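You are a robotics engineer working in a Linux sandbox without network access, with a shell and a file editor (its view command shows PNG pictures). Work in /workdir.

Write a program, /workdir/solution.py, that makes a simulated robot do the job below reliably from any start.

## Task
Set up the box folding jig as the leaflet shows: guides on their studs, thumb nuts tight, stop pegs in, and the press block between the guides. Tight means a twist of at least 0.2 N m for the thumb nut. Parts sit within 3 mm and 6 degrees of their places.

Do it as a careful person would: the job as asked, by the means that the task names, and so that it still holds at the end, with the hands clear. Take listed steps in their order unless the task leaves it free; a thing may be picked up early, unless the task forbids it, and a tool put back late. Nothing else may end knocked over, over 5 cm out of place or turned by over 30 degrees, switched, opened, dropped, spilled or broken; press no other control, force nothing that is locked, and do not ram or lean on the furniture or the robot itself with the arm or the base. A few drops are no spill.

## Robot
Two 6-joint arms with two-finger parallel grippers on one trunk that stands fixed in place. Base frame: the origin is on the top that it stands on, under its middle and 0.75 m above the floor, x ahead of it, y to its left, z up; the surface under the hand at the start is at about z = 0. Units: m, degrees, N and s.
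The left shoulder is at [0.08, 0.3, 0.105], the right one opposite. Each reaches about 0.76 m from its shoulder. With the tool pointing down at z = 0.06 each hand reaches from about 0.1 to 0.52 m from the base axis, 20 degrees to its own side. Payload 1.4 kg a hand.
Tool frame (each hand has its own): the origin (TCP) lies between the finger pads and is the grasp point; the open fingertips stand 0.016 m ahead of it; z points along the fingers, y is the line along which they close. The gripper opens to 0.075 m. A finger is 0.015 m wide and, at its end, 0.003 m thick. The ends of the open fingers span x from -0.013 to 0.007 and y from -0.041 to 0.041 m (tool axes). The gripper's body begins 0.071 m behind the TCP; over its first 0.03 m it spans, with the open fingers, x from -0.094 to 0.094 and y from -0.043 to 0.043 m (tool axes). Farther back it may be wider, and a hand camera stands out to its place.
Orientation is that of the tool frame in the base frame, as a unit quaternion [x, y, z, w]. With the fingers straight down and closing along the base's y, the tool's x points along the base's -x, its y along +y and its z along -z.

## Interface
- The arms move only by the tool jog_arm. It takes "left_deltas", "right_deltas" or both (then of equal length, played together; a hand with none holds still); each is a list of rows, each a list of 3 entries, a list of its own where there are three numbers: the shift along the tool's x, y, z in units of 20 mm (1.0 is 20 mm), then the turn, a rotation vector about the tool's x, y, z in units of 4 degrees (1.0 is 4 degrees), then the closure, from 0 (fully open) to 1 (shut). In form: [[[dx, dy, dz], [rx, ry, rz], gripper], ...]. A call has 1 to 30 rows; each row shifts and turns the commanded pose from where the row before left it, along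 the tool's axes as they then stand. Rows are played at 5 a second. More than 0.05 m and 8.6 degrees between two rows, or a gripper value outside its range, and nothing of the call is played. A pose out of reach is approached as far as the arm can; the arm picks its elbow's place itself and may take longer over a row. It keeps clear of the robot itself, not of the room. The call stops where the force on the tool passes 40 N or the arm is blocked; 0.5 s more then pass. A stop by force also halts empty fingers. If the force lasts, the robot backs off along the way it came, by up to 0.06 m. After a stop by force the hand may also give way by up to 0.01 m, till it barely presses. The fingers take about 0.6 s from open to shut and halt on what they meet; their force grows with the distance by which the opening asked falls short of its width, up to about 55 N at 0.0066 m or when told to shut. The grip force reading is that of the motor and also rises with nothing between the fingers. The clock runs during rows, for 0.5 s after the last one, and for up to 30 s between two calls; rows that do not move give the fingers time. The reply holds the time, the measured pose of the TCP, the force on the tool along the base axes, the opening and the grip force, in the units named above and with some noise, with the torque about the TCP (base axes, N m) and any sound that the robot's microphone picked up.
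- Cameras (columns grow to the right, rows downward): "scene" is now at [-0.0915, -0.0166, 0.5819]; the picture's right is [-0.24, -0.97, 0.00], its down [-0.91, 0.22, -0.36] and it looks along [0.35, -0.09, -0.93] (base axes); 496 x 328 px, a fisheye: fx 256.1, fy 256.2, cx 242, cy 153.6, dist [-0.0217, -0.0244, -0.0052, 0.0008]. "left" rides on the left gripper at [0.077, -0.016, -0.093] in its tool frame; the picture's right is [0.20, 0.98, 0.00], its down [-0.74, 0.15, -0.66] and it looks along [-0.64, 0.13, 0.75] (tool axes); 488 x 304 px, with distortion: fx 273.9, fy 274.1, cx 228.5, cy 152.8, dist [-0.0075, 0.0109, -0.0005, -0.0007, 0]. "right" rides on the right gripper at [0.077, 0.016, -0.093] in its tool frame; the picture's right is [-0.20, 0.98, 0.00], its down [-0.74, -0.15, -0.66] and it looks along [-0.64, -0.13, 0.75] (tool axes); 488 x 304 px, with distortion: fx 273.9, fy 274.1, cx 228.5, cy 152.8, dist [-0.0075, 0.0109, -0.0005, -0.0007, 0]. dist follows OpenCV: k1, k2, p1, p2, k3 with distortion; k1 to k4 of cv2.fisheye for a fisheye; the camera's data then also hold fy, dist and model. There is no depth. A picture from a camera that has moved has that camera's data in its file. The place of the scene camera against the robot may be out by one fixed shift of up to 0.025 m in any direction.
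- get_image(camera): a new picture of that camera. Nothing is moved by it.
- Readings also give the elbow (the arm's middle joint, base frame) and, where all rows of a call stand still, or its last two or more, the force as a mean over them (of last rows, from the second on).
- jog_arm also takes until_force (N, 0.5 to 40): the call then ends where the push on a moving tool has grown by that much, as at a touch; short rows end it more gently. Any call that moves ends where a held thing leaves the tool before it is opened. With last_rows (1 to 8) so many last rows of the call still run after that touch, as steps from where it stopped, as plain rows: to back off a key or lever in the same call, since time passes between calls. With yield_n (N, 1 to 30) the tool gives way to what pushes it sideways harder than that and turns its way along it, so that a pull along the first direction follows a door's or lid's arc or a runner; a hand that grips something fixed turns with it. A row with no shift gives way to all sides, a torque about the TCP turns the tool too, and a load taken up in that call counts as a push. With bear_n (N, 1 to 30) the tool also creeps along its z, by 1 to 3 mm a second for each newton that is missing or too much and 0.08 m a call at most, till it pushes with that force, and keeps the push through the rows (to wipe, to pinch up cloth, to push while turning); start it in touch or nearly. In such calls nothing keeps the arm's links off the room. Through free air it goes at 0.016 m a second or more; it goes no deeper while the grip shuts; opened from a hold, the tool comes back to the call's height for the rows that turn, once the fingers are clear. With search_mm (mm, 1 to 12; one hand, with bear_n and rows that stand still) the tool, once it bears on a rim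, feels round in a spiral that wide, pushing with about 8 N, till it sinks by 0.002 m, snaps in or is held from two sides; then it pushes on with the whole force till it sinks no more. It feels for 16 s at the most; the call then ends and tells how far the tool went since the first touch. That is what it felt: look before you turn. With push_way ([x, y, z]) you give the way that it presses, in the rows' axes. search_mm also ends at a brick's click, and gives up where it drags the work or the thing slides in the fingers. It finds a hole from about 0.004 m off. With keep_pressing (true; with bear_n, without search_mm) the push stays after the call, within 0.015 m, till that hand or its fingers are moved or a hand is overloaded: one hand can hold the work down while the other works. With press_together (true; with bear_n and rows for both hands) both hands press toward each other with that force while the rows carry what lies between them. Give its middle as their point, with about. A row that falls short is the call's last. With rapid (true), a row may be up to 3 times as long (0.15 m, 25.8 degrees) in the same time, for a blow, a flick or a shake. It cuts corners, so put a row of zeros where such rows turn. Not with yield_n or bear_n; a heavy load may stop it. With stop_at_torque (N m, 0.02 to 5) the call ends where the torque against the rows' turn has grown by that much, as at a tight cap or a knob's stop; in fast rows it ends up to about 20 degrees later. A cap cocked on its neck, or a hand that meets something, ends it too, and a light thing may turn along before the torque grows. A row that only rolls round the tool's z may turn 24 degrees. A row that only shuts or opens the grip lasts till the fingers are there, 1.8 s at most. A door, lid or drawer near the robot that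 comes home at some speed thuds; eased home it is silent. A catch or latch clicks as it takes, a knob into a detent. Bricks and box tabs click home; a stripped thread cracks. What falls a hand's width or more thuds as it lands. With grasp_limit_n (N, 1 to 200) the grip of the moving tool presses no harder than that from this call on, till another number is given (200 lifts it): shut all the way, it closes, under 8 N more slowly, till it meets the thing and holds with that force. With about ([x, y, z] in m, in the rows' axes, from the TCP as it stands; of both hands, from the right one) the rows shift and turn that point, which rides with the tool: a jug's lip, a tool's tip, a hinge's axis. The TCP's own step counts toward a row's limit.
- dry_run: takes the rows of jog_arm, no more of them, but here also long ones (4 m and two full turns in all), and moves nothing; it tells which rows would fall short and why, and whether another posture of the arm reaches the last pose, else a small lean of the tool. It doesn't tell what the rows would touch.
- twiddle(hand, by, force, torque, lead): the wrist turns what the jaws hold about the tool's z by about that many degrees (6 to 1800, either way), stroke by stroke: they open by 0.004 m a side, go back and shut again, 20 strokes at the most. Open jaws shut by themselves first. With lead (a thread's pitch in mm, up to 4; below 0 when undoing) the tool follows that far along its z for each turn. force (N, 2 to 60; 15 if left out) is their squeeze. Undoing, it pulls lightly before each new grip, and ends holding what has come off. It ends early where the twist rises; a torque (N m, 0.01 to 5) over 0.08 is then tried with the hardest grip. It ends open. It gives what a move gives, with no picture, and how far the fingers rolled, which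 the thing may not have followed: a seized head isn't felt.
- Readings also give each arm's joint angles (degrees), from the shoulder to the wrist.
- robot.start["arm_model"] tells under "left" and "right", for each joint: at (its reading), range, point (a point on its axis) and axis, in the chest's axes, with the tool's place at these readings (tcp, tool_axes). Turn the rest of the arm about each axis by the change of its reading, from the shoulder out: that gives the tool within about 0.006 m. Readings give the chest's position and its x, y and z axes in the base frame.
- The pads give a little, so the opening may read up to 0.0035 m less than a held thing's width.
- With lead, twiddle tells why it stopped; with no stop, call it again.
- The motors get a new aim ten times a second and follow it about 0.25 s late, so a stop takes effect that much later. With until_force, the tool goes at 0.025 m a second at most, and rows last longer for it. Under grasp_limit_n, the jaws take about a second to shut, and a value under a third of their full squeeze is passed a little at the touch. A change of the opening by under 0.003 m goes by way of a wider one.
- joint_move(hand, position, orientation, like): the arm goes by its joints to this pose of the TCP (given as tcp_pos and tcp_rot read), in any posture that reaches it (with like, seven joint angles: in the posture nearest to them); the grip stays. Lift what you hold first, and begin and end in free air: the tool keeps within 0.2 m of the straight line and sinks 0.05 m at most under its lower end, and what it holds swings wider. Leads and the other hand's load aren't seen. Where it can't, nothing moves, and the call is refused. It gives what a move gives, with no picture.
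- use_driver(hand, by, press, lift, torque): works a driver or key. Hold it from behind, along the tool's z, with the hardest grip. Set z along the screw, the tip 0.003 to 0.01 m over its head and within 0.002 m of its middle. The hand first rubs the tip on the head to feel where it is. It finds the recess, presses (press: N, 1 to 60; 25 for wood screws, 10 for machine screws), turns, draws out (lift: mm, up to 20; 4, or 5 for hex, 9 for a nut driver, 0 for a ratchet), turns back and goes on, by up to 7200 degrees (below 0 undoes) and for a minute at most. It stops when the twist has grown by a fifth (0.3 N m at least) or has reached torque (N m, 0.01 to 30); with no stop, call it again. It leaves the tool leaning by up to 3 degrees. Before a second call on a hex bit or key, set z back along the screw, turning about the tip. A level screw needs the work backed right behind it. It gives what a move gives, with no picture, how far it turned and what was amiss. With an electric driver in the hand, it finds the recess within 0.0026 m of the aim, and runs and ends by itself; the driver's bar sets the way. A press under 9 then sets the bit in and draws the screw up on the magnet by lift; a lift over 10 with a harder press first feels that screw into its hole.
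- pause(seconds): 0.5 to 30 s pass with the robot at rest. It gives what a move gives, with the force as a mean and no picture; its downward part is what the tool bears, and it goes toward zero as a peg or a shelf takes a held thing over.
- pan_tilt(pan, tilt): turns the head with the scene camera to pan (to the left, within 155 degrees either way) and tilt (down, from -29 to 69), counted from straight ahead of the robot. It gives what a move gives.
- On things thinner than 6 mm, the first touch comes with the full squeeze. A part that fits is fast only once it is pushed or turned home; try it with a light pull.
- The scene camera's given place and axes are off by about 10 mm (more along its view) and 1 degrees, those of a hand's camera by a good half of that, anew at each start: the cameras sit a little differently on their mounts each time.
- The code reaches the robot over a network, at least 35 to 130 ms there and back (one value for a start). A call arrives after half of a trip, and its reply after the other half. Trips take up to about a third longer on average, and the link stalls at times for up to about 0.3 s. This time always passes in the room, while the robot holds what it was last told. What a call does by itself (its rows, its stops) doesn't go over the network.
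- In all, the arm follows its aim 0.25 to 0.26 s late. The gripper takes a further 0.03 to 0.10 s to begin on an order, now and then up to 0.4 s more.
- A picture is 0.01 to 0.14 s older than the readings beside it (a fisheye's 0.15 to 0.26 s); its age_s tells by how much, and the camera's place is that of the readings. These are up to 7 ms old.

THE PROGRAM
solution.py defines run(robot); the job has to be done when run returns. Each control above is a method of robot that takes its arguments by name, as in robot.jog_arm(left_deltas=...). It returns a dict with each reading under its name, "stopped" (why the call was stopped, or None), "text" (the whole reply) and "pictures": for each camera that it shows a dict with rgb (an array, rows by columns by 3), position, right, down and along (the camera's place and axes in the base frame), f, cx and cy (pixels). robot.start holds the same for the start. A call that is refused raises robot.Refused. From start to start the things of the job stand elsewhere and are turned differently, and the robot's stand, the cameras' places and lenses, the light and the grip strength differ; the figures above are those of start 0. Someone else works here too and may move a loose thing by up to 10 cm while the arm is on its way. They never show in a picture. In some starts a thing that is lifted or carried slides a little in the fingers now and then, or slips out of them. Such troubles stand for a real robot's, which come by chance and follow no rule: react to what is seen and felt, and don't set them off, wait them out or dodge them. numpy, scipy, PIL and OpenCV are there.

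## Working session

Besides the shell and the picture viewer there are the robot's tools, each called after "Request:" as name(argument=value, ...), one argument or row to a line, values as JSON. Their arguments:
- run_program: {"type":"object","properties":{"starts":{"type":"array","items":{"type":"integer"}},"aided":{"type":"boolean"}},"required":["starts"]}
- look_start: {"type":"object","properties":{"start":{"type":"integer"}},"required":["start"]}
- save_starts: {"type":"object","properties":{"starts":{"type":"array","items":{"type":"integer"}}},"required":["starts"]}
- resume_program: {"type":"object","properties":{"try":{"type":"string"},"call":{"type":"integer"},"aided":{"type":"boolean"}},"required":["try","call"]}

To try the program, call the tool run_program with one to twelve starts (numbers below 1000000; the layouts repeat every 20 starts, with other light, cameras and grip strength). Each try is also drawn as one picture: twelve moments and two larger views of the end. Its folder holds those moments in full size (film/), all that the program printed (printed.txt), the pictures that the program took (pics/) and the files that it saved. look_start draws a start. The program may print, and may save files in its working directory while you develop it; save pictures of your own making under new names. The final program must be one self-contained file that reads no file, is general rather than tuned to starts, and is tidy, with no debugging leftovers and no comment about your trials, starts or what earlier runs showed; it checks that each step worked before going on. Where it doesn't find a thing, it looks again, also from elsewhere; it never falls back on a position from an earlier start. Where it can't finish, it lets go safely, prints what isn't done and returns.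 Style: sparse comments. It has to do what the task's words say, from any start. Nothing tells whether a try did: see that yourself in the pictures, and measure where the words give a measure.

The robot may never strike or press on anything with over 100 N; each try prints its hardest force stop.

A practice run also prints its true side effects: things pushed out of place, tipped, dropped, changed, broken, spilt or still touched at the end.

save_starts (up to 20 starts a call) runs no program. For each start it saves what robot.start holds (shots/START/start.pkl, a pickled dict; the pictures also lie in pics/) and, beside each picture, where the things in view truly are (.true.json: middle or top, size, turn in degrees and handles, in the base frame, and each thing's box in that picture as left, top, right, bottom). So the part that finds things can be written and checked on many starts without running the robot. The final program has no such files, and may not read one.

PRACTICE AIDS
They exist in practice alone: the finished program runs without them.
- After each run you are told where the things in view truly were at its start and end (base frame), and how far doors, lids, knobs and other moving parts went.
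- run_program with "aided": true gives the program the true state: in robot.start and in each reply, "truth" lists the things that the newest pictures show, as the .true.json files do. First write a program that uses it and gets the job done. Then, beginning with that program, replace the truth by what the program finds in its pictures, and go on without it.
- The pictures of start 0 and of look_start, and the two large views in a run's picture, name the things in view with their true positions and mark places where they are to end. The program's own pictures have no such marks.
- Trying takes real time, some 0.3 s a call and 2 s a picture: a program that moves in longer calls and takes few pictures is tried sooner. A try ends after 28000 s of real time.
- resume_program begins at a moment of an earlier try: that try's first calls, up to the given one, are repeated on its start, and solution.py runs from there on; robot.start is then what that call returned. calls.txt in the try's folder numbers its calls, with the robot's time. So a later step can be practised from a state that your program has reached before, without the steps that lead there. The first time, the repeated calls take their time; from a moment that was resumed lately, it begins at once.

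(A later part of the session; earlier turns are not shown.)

```bash
cd /workdir && cat src/c_vision.py
```

```text
from b_shapes import *  # build: drop


# ---------------------------------------------------------------- pictures

GRAZING = 0.2
WARM = ["yellow", "wood", "table"]


def ramp(v, low, high):
    return np.clip((v - low) / (high - low), 0, 1).astype(np.float32)


class View:
    """One picture with its lens, its colour maps and the camera's pose T."""

    def __init__(self, picture):
        self.f = np.array([picture["f"], picture.get("fy", picture["f"])])
        self.c = np.array([picture["cx"], picture["cy"]])
        self.dist = np.array(picture.get("dist", np.zeros(5)), float)
        self.fisheye = picture.get("model") == "fisheye"
        axes = np.c_[picture["right"], picture["down"], picture["along"]]
        self.T = frame(Rotation.from_matrix(axes).as_matrix(), picture["position"])
        light = cv2.GaussianBlur((picture["rgb"].astype(np.float32) / 255) ** 2.2, (0, 0), 0.7)
        rgb = 255 * light ** (1 / 2.2)
        self.size = np.array(rgb.shape[1::-1])
        glare = ramp(rgb[..., :2].min(2), 235, 248)
        few = rgb[::3, ::3].reshape(-1, 3)
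        few = few[(np.ptp(few, axis=1) < 0.25 * few.max(1)) & (few.max(1) > 70) & (few.max(1) < 245)]
        if len(few) > 300:
            grey = np.median(few / few.mean(1, keepdims=True), axis=0)
            rgb = rgb / grey.astype(np.float32)
        self.rgb, self.light = rgb, light
        r, g, b = np.moveaxis(rgb, 2, 0)
        total = r + g + b + 20
        yellowness, redness = (np.minimum(r, g) - b) / total, (r - g) / total
        red = ramp(redness - 1.3 * np.maximum(yellowness, 0), 0.04, 0.1)
        warm = ramp((r - b) / total, 0.07, 0.14) * (1 - red)
        self.maps = {
            "green": ramp(-redness, 0.04, 0.09) * ramp((g - b) / total, -0.01, 0.02),
            "blue": ramp((b - r) / total, 0.06, 0.15) * ramp((b - g) / total, 0.02, 0.06),
            "yellow": warm * ramp(yellowness, 0.06, 0.12),
            "gold": warm * ramp(yellowness, 0.13, 0.18),
            "red": red,
            "wood": warm * ramp(yellowness, 0.22, 0.16),
            "grey": ramp(np.ptp(rgb, axis=2) / total, 0.12, 0.06) * ramp(total, 120, 180),
            "dark": ramp(rgb.max(2), 110, 80) * ramp(np.ptp(rgb, axis=2), 26, 14),
            "dim": ramp(rgb.max(2), 60, 40),
            "glare": glare,
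        }

    def lens(self, p):
        """Camera coordinates to pixels."""
        k = self.dist
        if self.fisheye:
            r = np.hypot(p[:, 0], p[:, 1]) + 1e-12
            a = np.arctan2(r, p[:, 2])
            bent = a * (1 + k[0] * a ** 2 + k[1] * a ** 4 + k[2] * a ** 6 + k[3] * a ** 8)
            return p[:, :2] * (np.where(a < 1.35, bent, a) / r)[:, None] * self.f + self.c
        x, y = (p[:, :2] / np.maximum(p[:, 2:], 0.005)).T
        r2 = np.minimum(x * x + y * y, 2.0)
        s = 1 + r2 * (k[0] + r2 * (k[1] + r2 * k[4]))
        near = r2 < 2.0
        u = x * s + near * (2 * k[2] * x * y + k[3] * (r2 + 2 * x * x))
        v = y * s + near * (2 * k[3] * x * y + k[2] * (r2 + 2 * y * y))
        return np.c_[u, v] * self.f + self.c

    def project(self, points):
        return self.lens(apply(inv(self.T), np.atleast_2d(points)))

    def rays(self, pixels):
        """Unit rays through the pixels, in the base frame."""
        pixels = np.atleast_2d(pixels)
        m = (pixels - self.c) / self.f
        for _ in range(7 if self.fisheye else 3):
            r = norm(m)[:, None] + 1e-12
            d = np.c_[m * np.sin(r) / r, np.cos(r)] if self.fisheye else np.c_[m, np.ones(len(m))]
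            m = m + (pixels - self.lens(d)) / self.f
        return unit(d) @ self.T[:3, :3].T

    def on_plane(self, pixels, z):
        rays = self.rays(pixels)
        return self.T[:3, 3] + rays * ((z - self.T[2, 3]) / np.minimum(rays[:, 2], -1e-3))[:, None]

    def inside(self, pixels, border=0):
        return np.all((pixels >= border) & (pixels <= self.size - 1 - border), axis=-1)

    def sample(self, image, pixels):
        grid = np.ascontiguousarray(pixels.reshape(len(pixels), -1, 2), np.float32)
        out = cv2.remap(image, grid, None, cv2.INTER_LINEAR, borderMode=cv2.BORDER_REPLICATE)
        return out.reshape(pixels.shape[:-1] + image.shape[2:])


def cast(view, bodies, pixels):
    """For each pixel the index of the nearest body (-1: none) and its distance."""
    rays = view.rays(pixels)
    depth = np.full(len(rays), np.inf)
    index = np.full(len(rays), -1)
    for i, body in enumerate(bodies):
        eye = apply(inv(body.T), view.T[:3, 3])
        local = rays @ body.T[:3, :3]
        for piece in body.shape.pieces:
            t = piece.hit(eye, local)
            index[t < depth] = i
            depth = np.minimum(depth, t)
    return index, depth


def outline(view, body, spacing):
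    """Samples along a body's contours and the rims of its holes.

    Gives the points (body frame), pixels, outward normals in the picture and a rim flag.
    """
    eye = apply(inv(body.T), view.T[:3, 3])
    to_camera = inv(view.T) @ body.T
    starts, ends, inner, rim = [], [], [], []
    for piece in (piece for piece in body.shape.pieces if piece.colour):
        facing = (piece.facets[:, :3] @ eye + piece.facets[:, 3]) / norm(eye - piece.centre)
        e = piece.edges[(facing[piece.edges[:, 2]] > 0) != (facing[piece.edges[:, 3]] > 0)]
        if body.shape in GUIDES.values():
            e = e[facing[e[:, 2:]].max(1) > GRAZING]
        starts.append(piece.points[e[:, 0]])
        ends.append(piece.points[e[:, 1]])
        inner.append(np.tile(piece.points.mean(0), (len(e), 1)))
        rim += [False] * len(e)
    for ring, side in body.shape.rims:
        centre = ring.mean(0)
        if side * unit(eye - centre)[2] > 0.35:
            starts.append(ring)
            ends.append(np.roll(ring, 1, 0))
            inner.append(2 * ring - centre)
            rim += [True] * len(ring)
    if not rim:
        return np.zeros((0, 3)), np.zeros((0, 2)), np.zeros((0, 2)), np.zeros(0, bool)
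    a, b, inner, rim = np.vstack(starts), np.vstack(ends), np.vstack(inner), np.array(rim)
    reach = np.maximum(np.minimum(norm(a - eye), norm(b - eye)), 0.06)
    length = np.r_[0, np.cumsum(np.minimum(norm(np.cross(a - eye, b - eye)) / reach ** 2, 3) * view.f[0])]
    s = np.arange(spacing / 2, length[-1], spacing)
    i = np.searchsorted(length, s) - 1
    points = a[i] + (b - a)[i] * ((s - length[i]) / (length[i + 1] - length[i]))[:, None]
    seen = apply(to_camera, points)
    pixels = view.lens(seen)
    along = unit(view.lens(apply(to_camera, points + 1e-4 * unit(b - a)[i])) - pixels)
    normals = np.c_[along[:, 1], -along[:, 0]]
    inward = view.lens(apply(to_camera, points + 1e-4 * unit(inner[i] - points))) - pixels
    normals *= -np.sign((normals * inward).sum(1))[:, None]
    keep = (seen[:, 2] > 0.02) & view.inside(pixels, 4)
    return points[keep], pixels[keep], normals[keep], rim[i][keep]


def visible_outline(view, body, bodies, spacing=3.0):
    """The outline's samples that nothing hides, each with a flag if its two sides are alike in colour."""
    points, pixels, normals, rim = outline(view, body, spacing)
    if not len(points):
        return points, pixels, normals, rim
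    steps = np.array([-3.0, -0.7, 0.7, 3.5])
    probes = pixels[:, None] + normals[:, None] * steps[:, None]
    index, depth = (v.reshape(-1, 4) for v in cast(view, bodies, probes.reshape(-1, 2)))
    own = index == bodies.index(body)
    colours = np.array([b.shape.colour for b in bodies] + ["table"])[index]
    distance = norm(apply(body.T, points) - view.T[:3, 3])
    clean = own[:, 0] & own[:, 1] & (depth[:, 1] > distance - 0.02) & (depth[:, 2:].min(1) > distance - 0.01)
    alike = np.isin(colours[:, 2:], WARM if body.shape.colour in WARM else body.shape.colour).any(1)
    alike |= body.mirrors & (points[:, 2] < NUT_FACE.points[:, 2].min())
    apart = ~own[:, 2:].any(1) & (~alike | (not view.fisheye))
    keep = clean & np.where(rim, own.all(1) & (depth[:, 1] > distance - 0.003), apart)
    return points[keep], pixels[keep], normals[keep], (rim | alike)[keep]


def find_edges(view, colour, pixels, normals, alike, reach):
    """How far along its normal each sample's edge lies in the picture; nan where none is seen."""
    rows = np.arange(len(pixels))
    tangents = np.c_[-normals[:, 1], normals[:, 0]]

    def profile(image, at):
        centre = pixels[:, None] + normals[:, None] * at[..., None]
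        return sum(view.sample(image, centre + k * tangents[:, None]) for k in (-1, 0, 1)) / 3

    shift, ok = np.zeros(len(pixels)), np.ones(len(pixels), bool)
    if colour in view.maps:
        at = np.arange(-reach - 3, reach + 3.1)
        member = profile(view.maps[colour], at[None])
        score = (member[:, :-6] + member[:, 1:-5] - member[:, 5:-1] - member[:, 6:]) / 2
        sharp = score + 0.3 * (member[:, 2:-4] - member[:, 4:-2])
        best = np.argmax(sharp - 0.35 * np.abs(at[3:-3]) / reach, axis=1)
        shift = np.where(alike, 0, at[3:-3][best])
        ok = np.where(alike, reach <= 4, score[rows, best] > 0.5)
        width = 2.0
    else:
        width = float(reach)
    at = np.arange(-width - 1, width + 1.1, 0.5)
    rgb = profile(view.light, shift[:, None] + at)
    if colour in view.maps:
        contrast = unit(rgb[:, :2].mean(1) - rgb[:, -2:].mean(1))
        level = (rgb * contrast[:, None]).sum(2)
    else:
        level = rgb.sum(2) / np.sqrt(3)
    slope = (level[:, :-2] - level[:, 2:]) / (norm(rgb).mean(1, keepdims=True) + 0.02)
    k = np.argmax(slope[:, 1:-1], axis=1) + 1
    left, mid, right = slope[rows, k - 1], slope[rows, k], slope[rows, k + 1]
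    ok &= (mid > 0.05) & (mid >= left) & (mid >= right)
    peak = at[k + 1] + 0.25 * (right - left) / np.maximum(2 * mid - left - right, 1e-6)
    return np.where(ok, shift + peak, np.nan)


def sees(view, body):
    p = apply(inv(view.T), body.centre)
    reach = norm(p)
    return reach < body.shape.radius or angle(p / reach, Z) < 0.9 + 0.4 * view.fisheye + body.shape.radius / reach


def edge_samples(view, body, bodies, reach):
    """Outline points in the world, the pixel gradient of each, how far off its edge is seen and how many count."""
    points, pixels, normals, alike = visible_outline(view, body, bodies, 3.0 if reach < 5 else 6.0)
    if not len(points):
        return points, points, np.zeros(0), 0
    if body.shape is PEG:
        alike = alike | (view.sample(view.maps["dim"], pixels - 3 * normals) > 0.5)
    miss = find_edges(view, body.shape.colour, pixels, normals, alike, reach)
    if body is BOARD:
        beyond = pixels + normals * (np.nan_to_num(miss) + 4)[:, None]
        shaded = (points[:, 2] < BOARD_TOP - MM) & (not view.fisheye)
        miss[(view.sample(view.maps["wood"], beyond) < 0.5) | (points[:, 0] > 0.155) | shaded] = np.nan
    world = apply(body.T, points)
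    seen = apply(inv(view.T), world)
    gradient = np.stack([((view.lens(seen + 1e-5 * e) - pixels) * normals).sum(1) / 1e-5 for e in np.eye(3)], 1)
    return world, gradient @ view.T[:3, :3].T, miss, len(miss) - (alike & np.isnan(miss)).sum() // 2


def fit(view, doubt, used, bodies, loose=None, riding=(), reaches=(12, 8, 5, 3, 3)):
    """Moves the camera and the loose bodies until the outlines of the used bodies lie on the picture's edges.

    doubt and the values of loose are covariances of poses; riding bodies move with the camera.
    Gives the covariances afterwards and, for each body, the counts of samples and of those that fit.
    """
    loose = loose or {}
    slot = {body: slice(6 * k + 6, 6 * k + 12) for k, body in enumerate(loose)}
    prior = np.linalg.inv(block_diag(doubt, *loose.values()))
    bodies = [body for body in bodies if sees(view, body)]
    total = np.zeros(len(prior))
    for reach in reaches:
        rows, misses, owners, tally = [np.zeros((0, len(prior)))], [np.zeros(0)], [], {}
        for body in used:
            if body in bodies:
                world, gradient, miss, count = edge_samples(view, body, bodies, reach)
                J = np.zeros((len(miss), len(prior)))
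                if body not in riding:
                    J[:, :6] = -np.c_[gradient, np.cross(world - view.T[:3, 3], gradient)]
                if body in slot:
                    J[:, slot[body]] = np.c_[gradient, np.cross(world - body.T[:3, 3], gradient)]
                ok = np.isfinite(miss)
                rows.append(J[ok])
                misses.append(miss[ok])
                owners += [body] * ok.sum()
                tally[body] = [count, 0]
        J, miss = np.vstack(rows), np.concatenate(misses)
        step = np.zeros(len(prior))
        for scale in (0.7, 0.35, 0.25, 0.25):
            weight = (1 + ((miss - J @ step) / (reach * scale)) ** 2) ** -2 / (0.25 * reach) ** 2
            H = J.T @ (J * weight[:, None]) + prior
            step = np.linalg.solve(H, J.T @ (weight * miss) - prior @ total)
        total += step
        before, view.T = view.T, moved(view.T, step[:6])
        for body in loose:
            body.T = moved(body.T, step[slot[body]])
        for body in riding:
            body.T = view.T @ inv(before) @ body.T
    for body, good in zip(owners, np.abs(miss - J @ step) < 1.0):
        tally[body][1] += good
    cov = np.linalg.inv(H)
    return {view: cov[:6, :6], **{body: cov[k, k] for body, k in slot.items()}}, tally


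def paint(view, bodies, grow=0):
    """The bodies' silhouette; without grow only their coloured pieces."""
    mask = np.zeros(view.size[::-1], np.uint8)
    for body in bodies:
        for piece in body.shape.pieces if grow else body.coloured:
            seen = apply(inv(view.T) @ body.T, piece.points)
            if seen[:, 2].min() > 0.005:
                corners = np.clip(view.lens(seen), -2000, 2000) * 16
                cv2.fillConvexPoly(mask, cv2.convexHull(corners.astype(np.int32)), 1, shift=4)
    return cv2.dilate(mask, np.ones((2 * grow + 1,) * 2, np.uint8))


def colour_share(view, body, bodies):
    """How many pixels of a body should be in sight, and which share of them has its colour."""
    rows, columns = np.nonzero(cv2.erode(paint(view, [body]), np.ones((3, 3), np.uint8)))
    stride = len(rows) // 300 + 1
    rows, columns = rows[::stride], columns[::stride]
    if not len(rows):
        return 0, 0.0
    own = cast(view, bodies, np.c_[columns, rows].astype(float))[0] == bodies.index(body)
    own &= view.maps["dim"][rows, columns] < 0.5
    match = np.maximum(view.maps[body.shape.colour], view.maps["glare"] * body.mirrors)[rows, columns]
    return own.sum() * stride, match[own].sum() / max(own.sum(), 1)


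def slide(view, body, evidence, reach):
    """The best sum of evidence under the body's silhouette within reach, its area and its shift in pixels."""
    mask = paint(view, [body])
    x, y, w, h = cv2.boundingRect(mask)
    if not w:
        return -1.0, 1, np.zeros(2)
    padded = cv2.copyMakeBorder(evidence, reach, reach, reach, reach, cv2.BORDER_CONSTANT, value=0)
    window = padded[y:y + h + 2 * reach, x:x + w + 2 * reach]
    scores = cv2.matchTemplate(window, mask[y:y + h, x:x + w].astype(np.float32), cv2.TM_CCORR)
    _, best, _, at = cv2.minMaxLoc(scores)
    return best, int(mask.sum()), np.array(at, float) - reach


def search(view, shape, evidence, tumbled=False):
    """Poses of a shape that cover blobs of the evidence, the best first, each with score and area."""
    blobs = cv2.morphologyEx((evidence > 0.3).astype(np.uint8), cv2.MORPH_OPEN, np.ones((2, 2), np.uint8))
    _, _, stats, centres = cv2.connectedComponentsWithStats(blobs)
    results = []
    for k in 1 + np.argsort(-stats[1:, 4])[:8]:
        spot = view.on_plane(centres[k], BOARD_TOP + shape.centre[2])[0]
        probe = Body(shape, resting(shape, np.eye(3), *spot[:2]))
        if not 0.2 < stats[k, 4] / max(paint(view, [probe]).sum(), 1) < 6:
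            continue
        for rest in shape.rests if tumbled else shape.rests[:1]:
            period = shape.period if abs(rest[2, 2]) > 0.9 else 2 * np.pi
            for yaw in np.arange(0, period + 1e-6, 15 * DEG)[:-1] if period else [0.0]:
                place, R = spot, rot(Z * yaw) @ rest
                for reach in (int(stats[k, 2:4].max()) // 2 + 3, 4):
                    probe.T = resting(shape, R, *place[:2])
                    score, area, shift = slide(view, probe, evidence, reach)
                    place = view.on_plane(view.project(probe.centre) + shift, probe.centre[2])[0]
                results.append((score, area, resting(shape, R, *place[:2])))
    return sorted(results, key=lambda result: -result[0])
```

```bash
cd /workdir && cat src/d_arm.py src/e_plan.py
```

```text
from c_vision import *  # build: drop


# ---------------------------------------------------------------- the arms

class Chain:
    """An arm's kinematics in the base frame, for one set of joint angles or many."""

    def __init__(self, model, chest):
        self.real = [i for i, axis in enumerate(model["axis"]) if np.any(axis)]
        self.rest = np.radians(model["at"])[self.real]
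        self.limits = np.radians(model["range"])[self.real]
        self.points = np.array(model["point"])[self.real] + chest
        self.axes = unit(np.array(model["axis"])[self.real])
        self.home = frame(Rotation.from_matrix(np.transpose(model["tool_axes"])).as_matrix(), model["tcp"] + chest)
        self.twists = np.zeros((6, 4, 4))
        for twist, axis, point in zip(self.twists, self.axes, self.points):
            twist[:3, :3], twist[:3, 3] = skew(axis), np.cross(point, axis)

    def forward(self, q):
        """The tool's pose and its Jacobian."""
        a = (q - self.rest)[..., None, None]
        steps = np.eye(4) + np.sin(a) * self.twists + (1 - np.cos(a)) * (self.twists @ self.twists)
        for j in range(1, 6):
            steps[..., j, :, :] = steps[..., j - 1, :, :] @ steps[..., j, :, :]
        T = steps[..., 5, :, :] @ self.home
        axes = (steps[..., :3, :3] @ self.axes[..., None])[..., 0]
        points = (steps[..., :3, :3] @ self.points[..., None])[..., 0] + steps[..., :3, 3]
        return T, np.swapaxes(np.concatenate([np.cross(axes, T[..., None, :3, 3] - points), axes], -1), -1, -2)

    def inverse(self, goal, q=None):
        """Joint angles for a pose, and whether they reach it; the limits are not looked at."""
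        if q is None:
            wrist = goal[..., :3, 3] - 0.04 * goal[..., :3, 0] - 0.18 * goal[..., :3, 2] - self.points[0]
            azimuth = np.arctan2(wrist[..., 1], wrist[..., 0])
            yaw = np.arctan2(-goal[..., 0, 1] - goal[..., 1, 0], goal[..., 1, 1] - goal[..., 0, 0])
            q = np.tile(self.rest, goal.shape[:-2] + (1,))
            q[..., 0], q[..., 5] = azimuth * self.axes[0, 2], wrap(yaw - azimuth) * self.axes[5, 2]
        weight = np.repeat([1.0, 0.2], 3)
        for _ in range(20):
            T, J = self.forward(q)
            turn = np.cross(T[..., :3, :3], goal[..., :3, :3], axis=-2).sum(-1) / 2
            miss = np.concatenate([goal[..., :3, 3] - T[..., :3, 3], turn], -1) * weight
            if norm(miss).max() < 1e-6:
                break
            Jt = np.swapaxes(J, -1, -2) * weight
            step = np.linalg.solve(Jt @ np.swapaxes(Jt, -1, -2) + 1e-6 * np.eye(6), Jt @ miss[..., None])[..., 0]
            q = q + step / np.maximum(np.abs(step).max(-1, keepdims=True) / 0.4, 1)
        return q, norm(miss) < 1e-4


SPAN = 0.075
ROW = 0.2
SHOULDER = np.eye(6)[1]
PLAY = spread(0.8, 0.8, 0.6, 0.2, 0.2, 0.2)
CREEP = spread(0.15, 0.15, 0, 0, 0, 0.02)
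FRICTION = np.radians([[0.45, 1.4, 1.1, 1.35, 1.2, 0.9], [-0.45, -1.9, -1.1, -1.45, -1.2, -0.85]])


class Trouble(Exception):
    """A step did not work."""


class Lost(Trouble):
    """A picture does not fit the jig."""


class Slip(Trouble):
    """What the fingers held has slipped."""


class Arm:
    """An arm whose true pose is learnt from its camera and whose joint friction is led by the command."""

    def __init__(self, call, side, start, base):
        self.call, self.side, self.base = call, side, base
        self.chain = Chain(start["arm_model"][side], np.array(start["chest position"]))
        self.offsets, self.nudge = np.zeros(6), np.zeros(6)
        self.cov = block_diag(spread(20, 20, 8, 0.7, 0.7, 2), np.diag(np.radians([2, 2, 2, 3.5, 3, 3]) ** 2), PLAY)
        self.lead = FRICTION.copy()
        self.held = self.grip = self.taken = self.command = None
        self.calibrated = self.parked = False
        self.closure = 0.0
        self.q = self.chain.rest
        self.note(start)
        self.mount = inv(self.reading) @ View(start["pictures"][side]).T
        self.mount_cov = spread(7, 4, 7, 0.4, 0.4, 0.4)

    def note(self, reply):
        side, before = self.side, self.q
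        self.reading = frame(Rotation.from_quat(reply[side + "_tcp_rot"]).as_matrix(), reply[side + "_tcp_pos"])
        self.angles = [float(a) for a in reply[side + "_joint angles"]]
        self.q = self.chain.inverse(self.reading, np.radians(self.angles)[self.chain.real])[0]
        self.width = reply[side + "_width"]
        self.force, self.torque = np.array(reply[side + "_wrist_force"]), np.array(reply[side + "_torque"])
        keep = np.exp(-np.abs(self.q - before).sum() / (25 * DEG))
        self.nudge *= keep
        self.cov[12:] *= keep
        self.cov[:, 12:] *= keep
        self.cov[12:, 12:] += (1 - keep ** 2) * PLAY

    def pose(self, q=None):
        """The tool's pose in the world."""
        T = self.base @ self.chain.forward((self.q if q is None else q) + self.offsets)[0]
        T[..., :3, :3] = rot(self.nudge[3:]) @ T[..., :3, :3]
        T[..., :3, 3] += self.nudge[:3]
        return T

    def jacobian(self, point):
        """How the joints move a point that rides with the tool."""
        J = np.kron(np.eye(2), self.base[:3, :3]) @ self.chain.forward(self.q + self.offsets)[1]
        return carried(point - self.pose()[:3, 3]) @ J

    def solve(self, T, seed=None):
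        """Joint angles for tool poses in the world, and their distance from the limits (below 0: out of reach).

        A nearly stretched elbow counts as a limit, as the arm follows its aim badly there.
        """
        T = np.array(T)
        T[..., :3, :3] = rot(-self.nudge[3:]) @ T[..., :3, :3]
        T[..., :3, 3] -= self.nudge[:3]
        q, reached = self.chain.inverse(inv(self.base) @ T, None if seed is None else seed + self.offsets)
        q = q - self.offsets
        rooms = np.minimum(q - self.chain.limits[:, 0], self.chain.limits[:, 1] - q) - 2.2 * DEG
        rooms[..., 2] = np.minimum(rooms[..., 2], 0.45 * (q[..., 2] - 28 * DEG))
        rooms[..., 3] -= 0.3 * np.maximum(45 * DEG - q[..., 2], 0)
        return q, np.where(reached, rooms.min(-1), -1.0)

    def camera(self):
        """The camera's pose and its Jacobian with respect to the learnt errors."""
        tool = self.pose()
        T = tool @ self.mount
        eye = T[:3, 3]
        return T, np.hstack([carried(eye - self.base[:3, 3]), self.jacobian(eye), carried(eye - tool[:3, 3])])

    def learn(self, seen, cov):
        """Takes in the camera's pose, and its covariance, as fitted to a picture."""
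        for last in (False, True):
            T, J = self.camera()
            prior = J @ self.cov @ J.T
            gain = self.cov @ J.T @ np.linalg.inv(prior)
            step = gain @ offset(seen, T)
            self.base = moved(self.base, step[:6])
            self.offsets += step[6:12]
            self.nudge += step[12:]
            if last:
                self.cov = self.cov - gain @ (prior - cov) @ gain.T
        self.cov[:6, :6] += CREEP

    def hand(self, T=None, width=None):
        T = self.pose() if T is None else T
        half = (self.width if width is None else width) / 2
        fingers = [Body(FINGERS[side], T @ flat(0, side * half, 0)) for side in (1, -1)]
        return fingers + [Body(HAND, T), Body(CAMERA, T @ self.mount)]

    def anchor(self):
        """Makes the commanded pose known again; in free air only."""
        low, high = self.chain.limits.T
        T = self.chain.forward(np.clip(self.q + self.lead.mean(0), low + 0.01, high - 0.01))[0]
        self.call("joint_move", hand=self.side, position=T[:3, 3].tolist(),
                  orientation=Rotation.from_matrix(T[:3, :3]).as_quat().tolist(), like=self.angles)
        self.command = T

    def play(self, aims, closures, **options):
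        """Sends joint aims as rows."""
        low, high = self.chain.limits.T
        stretch = 3 if options.get("rapid") else 1
        rows, command = [], self.command
        for T, closure in zip(self.chain.forward(np.clip(aims, low + 0.003, high - 0.003))[0], closures):
            d, start = offset(T, command), command
            count = int(max(norm(d[:3]) / 0.049, norm(d[3:]) / (8.5 * DEG)) / stretch) + 1
            for k in range(1, count + 1):
                after = T if k == count else moved(start, d * k / count)
                step, command = inv(command) @ after, after
                shift, turn = np.round([step[:3, 3] / 0.02, rotvec(step[:3, :3]) / (4 * DEG)], 9).tolist()
                rows.append([shift, turn, closure])
        self.parked = False
        for k in range(0, len(rows), 30):
            reply = self.call("jog_arm", **{self.side + "_deltas": rows[k:k + 30]}, **options)
            self.closure = rows[k:k + 30][-1][2]
            if reply["stopped"] or "out of reach" in reply["text"]:
                self.command = self.reading
                why = reply["stopped"] or "a pose was out of reach"
                raise (Slip if "left the tool" in why else Trouble)(why)
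        self.command = command

    def follow(self, path, speed=0.22, turn=60 * DEG, width=None, jaws_first=False, free=True, **options):
        """Runs through joint angles, each joint's aim ahead by its friction; if free, it eases off at the end."""
        path = np.vstack([self.q, path])
        poses = self.chain.forward(path)[0]
        steps = np.array([offset(b, a) for a, b in zip(poses, poses[1:])])
        times = np.r_[0, np.cumsum(np.maximum(norm(steps[:, :3]) / speed, norm(steps[:, 3:]) / turn) + 1e-6)]
        count = int(times[-1] / ROW + 0.5) + 2
        pace = np.r_[0.0, 0.5, np.ones(count - 2), 0.4]
        samples = np.transpose([np.interp(np.cumsum(pace) / pace.sum() * times[-1], times, q) for q in path.T])
        aims, slack, way, run = [], self.q.copy(), np.zeros(6), np.zeros(6)
        for q in samples[1:]:
            going = np.abs(q - slack) > 0.06 * DEG
            run = np.where(going, np.where(np.sign(q - slack) == way, run, 0) + np.abs(q - slack), run)
            way, slack = np.where(going, np.sign(q - slack), way), np.where(going, q, slack)
            lead = np.choose((1 - way).astype(int), [self.lead[0], self.lead.mean(0), self.lead[1]])
            aims += [samples[0] + lead] * (not aims) + [q + lead]
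        aims = [self.q + self.lead.mean(0)] * 2 * jaws_first + aims + [aims[-1]] + [path[-1] + self.lead.mean(0)] * free
        closures = [self.closure if width is None else self.closure_for(width)] * len(aims)
        if jaws_first:
            closures[0] = self.closure
        self.play(np.array(aims), closures, rapid=bool(norm(steps[:, 3:]).sum() > 25 * DEG), **options)
        if free:
            miss = np.clip(path[-1] - self.q, -0.8 * DEG, 0.8 * DEG)
            gain = 0.3 * np.clip(run / (0.6 * DEG), 0, 1) * (np.abs(path[-1] - self.q) < 2 * DEG)
            self.lead += miss * gain * np.array([way > 0, way < 0])
            self.lead = FRICTION * np.clip(self.lead / FRICTION, 0.6, 1.45)

    def line(self, goal, start=None):
        """Joint angles along the straight way to a pose, as far as they are in reach."""
        q = self.q if start is None else start
        T = self.pose(q)
        d = offset(goal, T)
        count = int(max(norm(d[:3]) / (8 * MM), norm(d[3:]) / (6 * DEG))) + 1
        path, room = self.solve([moved(T, d * k / count) for k in range(1, count + 1)], q)
        return np.vstack([q, path[:np.argmax(np.r_[room, -1] < -1.5 * DEG)]])

    @staticmethod
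    def closure_for(width):
        return float(np.clip(1 - width / SPAN, 0, 1))

    def jaws(self, width):
        """Eases the joints off and moves the fingers alone."""
        self.play(np.array([self.q + self.lead.mean(0)] * 2), [self.closure, self.closure_for(width)])
from d_arm import *  # build: drop


# ---------------------------------------------------------------- planning

ROOM = 2 * DEG


class Grip:
    """A way to hold a thing: the tool's pose T in its frame, its width there and the opening around it.

    With the thing turned by rest, the fingertips are at x with their lower corner at the height tip.
    """

    def __init__(self, x, tip, tilt, width, opening, yaw=0.0, rest=np.eye(3), cost=0.0):
        a = tilt * DEG
        lean = frame(rot(-Y * a) @ DOWN, np.multiply((-9 * np.sin(a), 0, 12.7 * np.cos(a) + 6 * abs(np.sin(a))), MM))
        self.T = frame(rest.T) @ flat(x * MM, 0, tip * MM, yaw) @ lean
        self.width, self.opening = width * MM, opening * MM
        self.cost = cost + (tilt / 22) ** 2


def grips(shape):
    tilts = (0, 6, -6, 12, -12, 18, -18, 24, 30)
    rolls = [(tilt, yaw) for tilt in (0, 18, -18, 36, -36, -40) for yaw in (0, np.pi)]
    if shape is NUT:
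        return ([Grip(0, 5.5, tilt, 25.5, 42) for tilt in tilts]
                + [Grip(10.5, -6, tilt, 25.5, 42, yaw, shape.rests[1]) for tilt, yaw in rolls]
                + [Grip(8, -6, tilt, 16.5, 32, yaw + np.pi / 2, shape.rests[1], 2) for tilt, yaw in rolls[:6]]
                + [Grip(0, -13.5, tilt, 25.5, 42, 0, shape.rests[2]) for tilt, _ in rolls[::2]])
    if shape is PEG:
        return ([Grip(0, 11, tilt, 16, 34) for tilt in tilts + (35, 40)]
                + [Grip(17, -5.5, tilt, 16, 34, yaw, shape.rests[1]) for tilt, yaw in rolls]
                + [Grip(11.5, -5, tilt, 41, 56, yaw + np.pi / 2, shape.rests[1], 4) for tilt, yaw in rolls[:6]])
    if shape is BLOCK:
        return [Grip(0, 44, tilt, 36, 60) for tilt in tilts + (35, 40)]
    return [Grip(-45.2, 13.5, tilt, 14, 27, yaw) for yaw in (np.pi / 2, -np.pi / 2) for tilt in tilts]


def spins(shape):
    step = shape.period or 15 * DEG
    return np.array([flat(0, 0, 0, a) for a in np.arange(0, 2 * np.pi - 1e-6, step)])


def clearance(movers, bodies, enough=0.02):
    """The least distance between two sets of bodies, up to enough."""
    least = enough
    for a in movers:
        for b in bodies:
            if norm(a.centre - b.centre) < a.shape.radius + b.shape.radius + least:
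                for one, other in ((a, b), (b, a)):
                    T = inv(other.T) @ one.T
                    middle = apply(T, one.shape.centre)
                    near = [piece for piece in other.shape.pieces
                            if piece.gap(middle[None])[0] < one.shape.radius + least]
                    if near and one.shape.radius < 0.15:
                        points = apply(T, one.shape.skin)
                        least = min(least, *(piece.gap(points).min() for piece in near))
    return least


def strain(arm, poses, rise):
    """What it costs the arm to come down by rise to each of some tool poses; inf where it cannot."""
    q, room = arm.solve(poses)
    ok = room > ROOM
    if ok.any():
        room[ok] = np.minimum(room[ok], arm.solve(flat(0, 0, rise) @ poses[ok], q[ok])[1])
    costs = 3 * np.maximum(1 - room / (8 * DEG), 0) ** 2 + 0.3 * (q[:, 5] / 2) ** 2 + (poses[:, 2, 1] / 0.2) ** 2
    return np.where(room > ROOM, costs, np.inf)


def stance(arm, poses, costs, opening, obstacles):
    """Of some tool poses the one that is best to reach and has room for the hand: its cost and index, or None."""
    best = None
    for k in np.argsort(costs):
        if costs[k] >= (best[0] if best else np.inf):
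            break
        gap = clearance(arm.hand(poses[k], opening), obstacles, 8 * MM)
        if gap > 2 * MM:
            cost = costs[k] + 3 * max(1 - gap / (8 * MM), 0) ** 2
            best = min(best or (cost, k), (cost, k))
    return best


def sweep(arm, grip, point, obstacles):
    """The longest run of headings, clockwise, through which the hand can turn a nut at a point."""
    out = point - apply(arm.base, arm.chain.points[0])
    yaws = np.arctan2(out[1], out[0]) + np.arange(120, -121, -6) * DEG
    poses = np.array([flat(*point, yaw) @ grip.T for yaw in yaws])
    q, room = arm.solve(poses)
    q, high = arm.solve(flat(0, 0, THREAD_TOP - NUT_SEAT) @ poses, q)
    room = np.minimum(room, high) * (q[:, 2] > 43 * DEG)
    best = run = []
    for yaw, T, margin in zip(yaws, poses, room):
        free = margin > 2.5 * DEG and clearance(arm.hand(T, grip.opening), obstacles, 4 * MM) > 2.3 * MM
        run = run + [yaw] if free else []
        best = max(best, run, key=len)
    return best


def route(arm, goal, width, obstacles, margin=10 * MM):
    """Joint angles from here to the goal, swung up at the shoulder just enough to pass over everything."""
    def movers(q):
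        T = arm.pose(q)
        return arm.hand(T, width) + ([Body(arm.held.shape, T @ arm.grip)] if arm.held else [])

    def lifted(q, height):
        for _ in range(40):
            if min(apply(body.T, body.shape.points)[:, 2].min() for body in movers(q)) >= height:
                break
            q = q - DEG * SHOULDER
        return q

    count = int(np.abs((goal - arm.q) * (1, 1, 1, 0.5, 0.5, 0.3)).max() / (2.5 * DEG)) + 2
    far = norm((arm.pose(goal) - arm.pose())[:2, 3]) > 0.06
    for height in np.arange(60 if far and not arm.held else 20, 111, 10) * MM:
        path = [lifted(q, height) for q in np.linspace(arm.q, goal, count)]
        if all(clearance(movers(q), obstacles, margin) >= margin for q in path):
            break
    return np.array(path + [goal])
```

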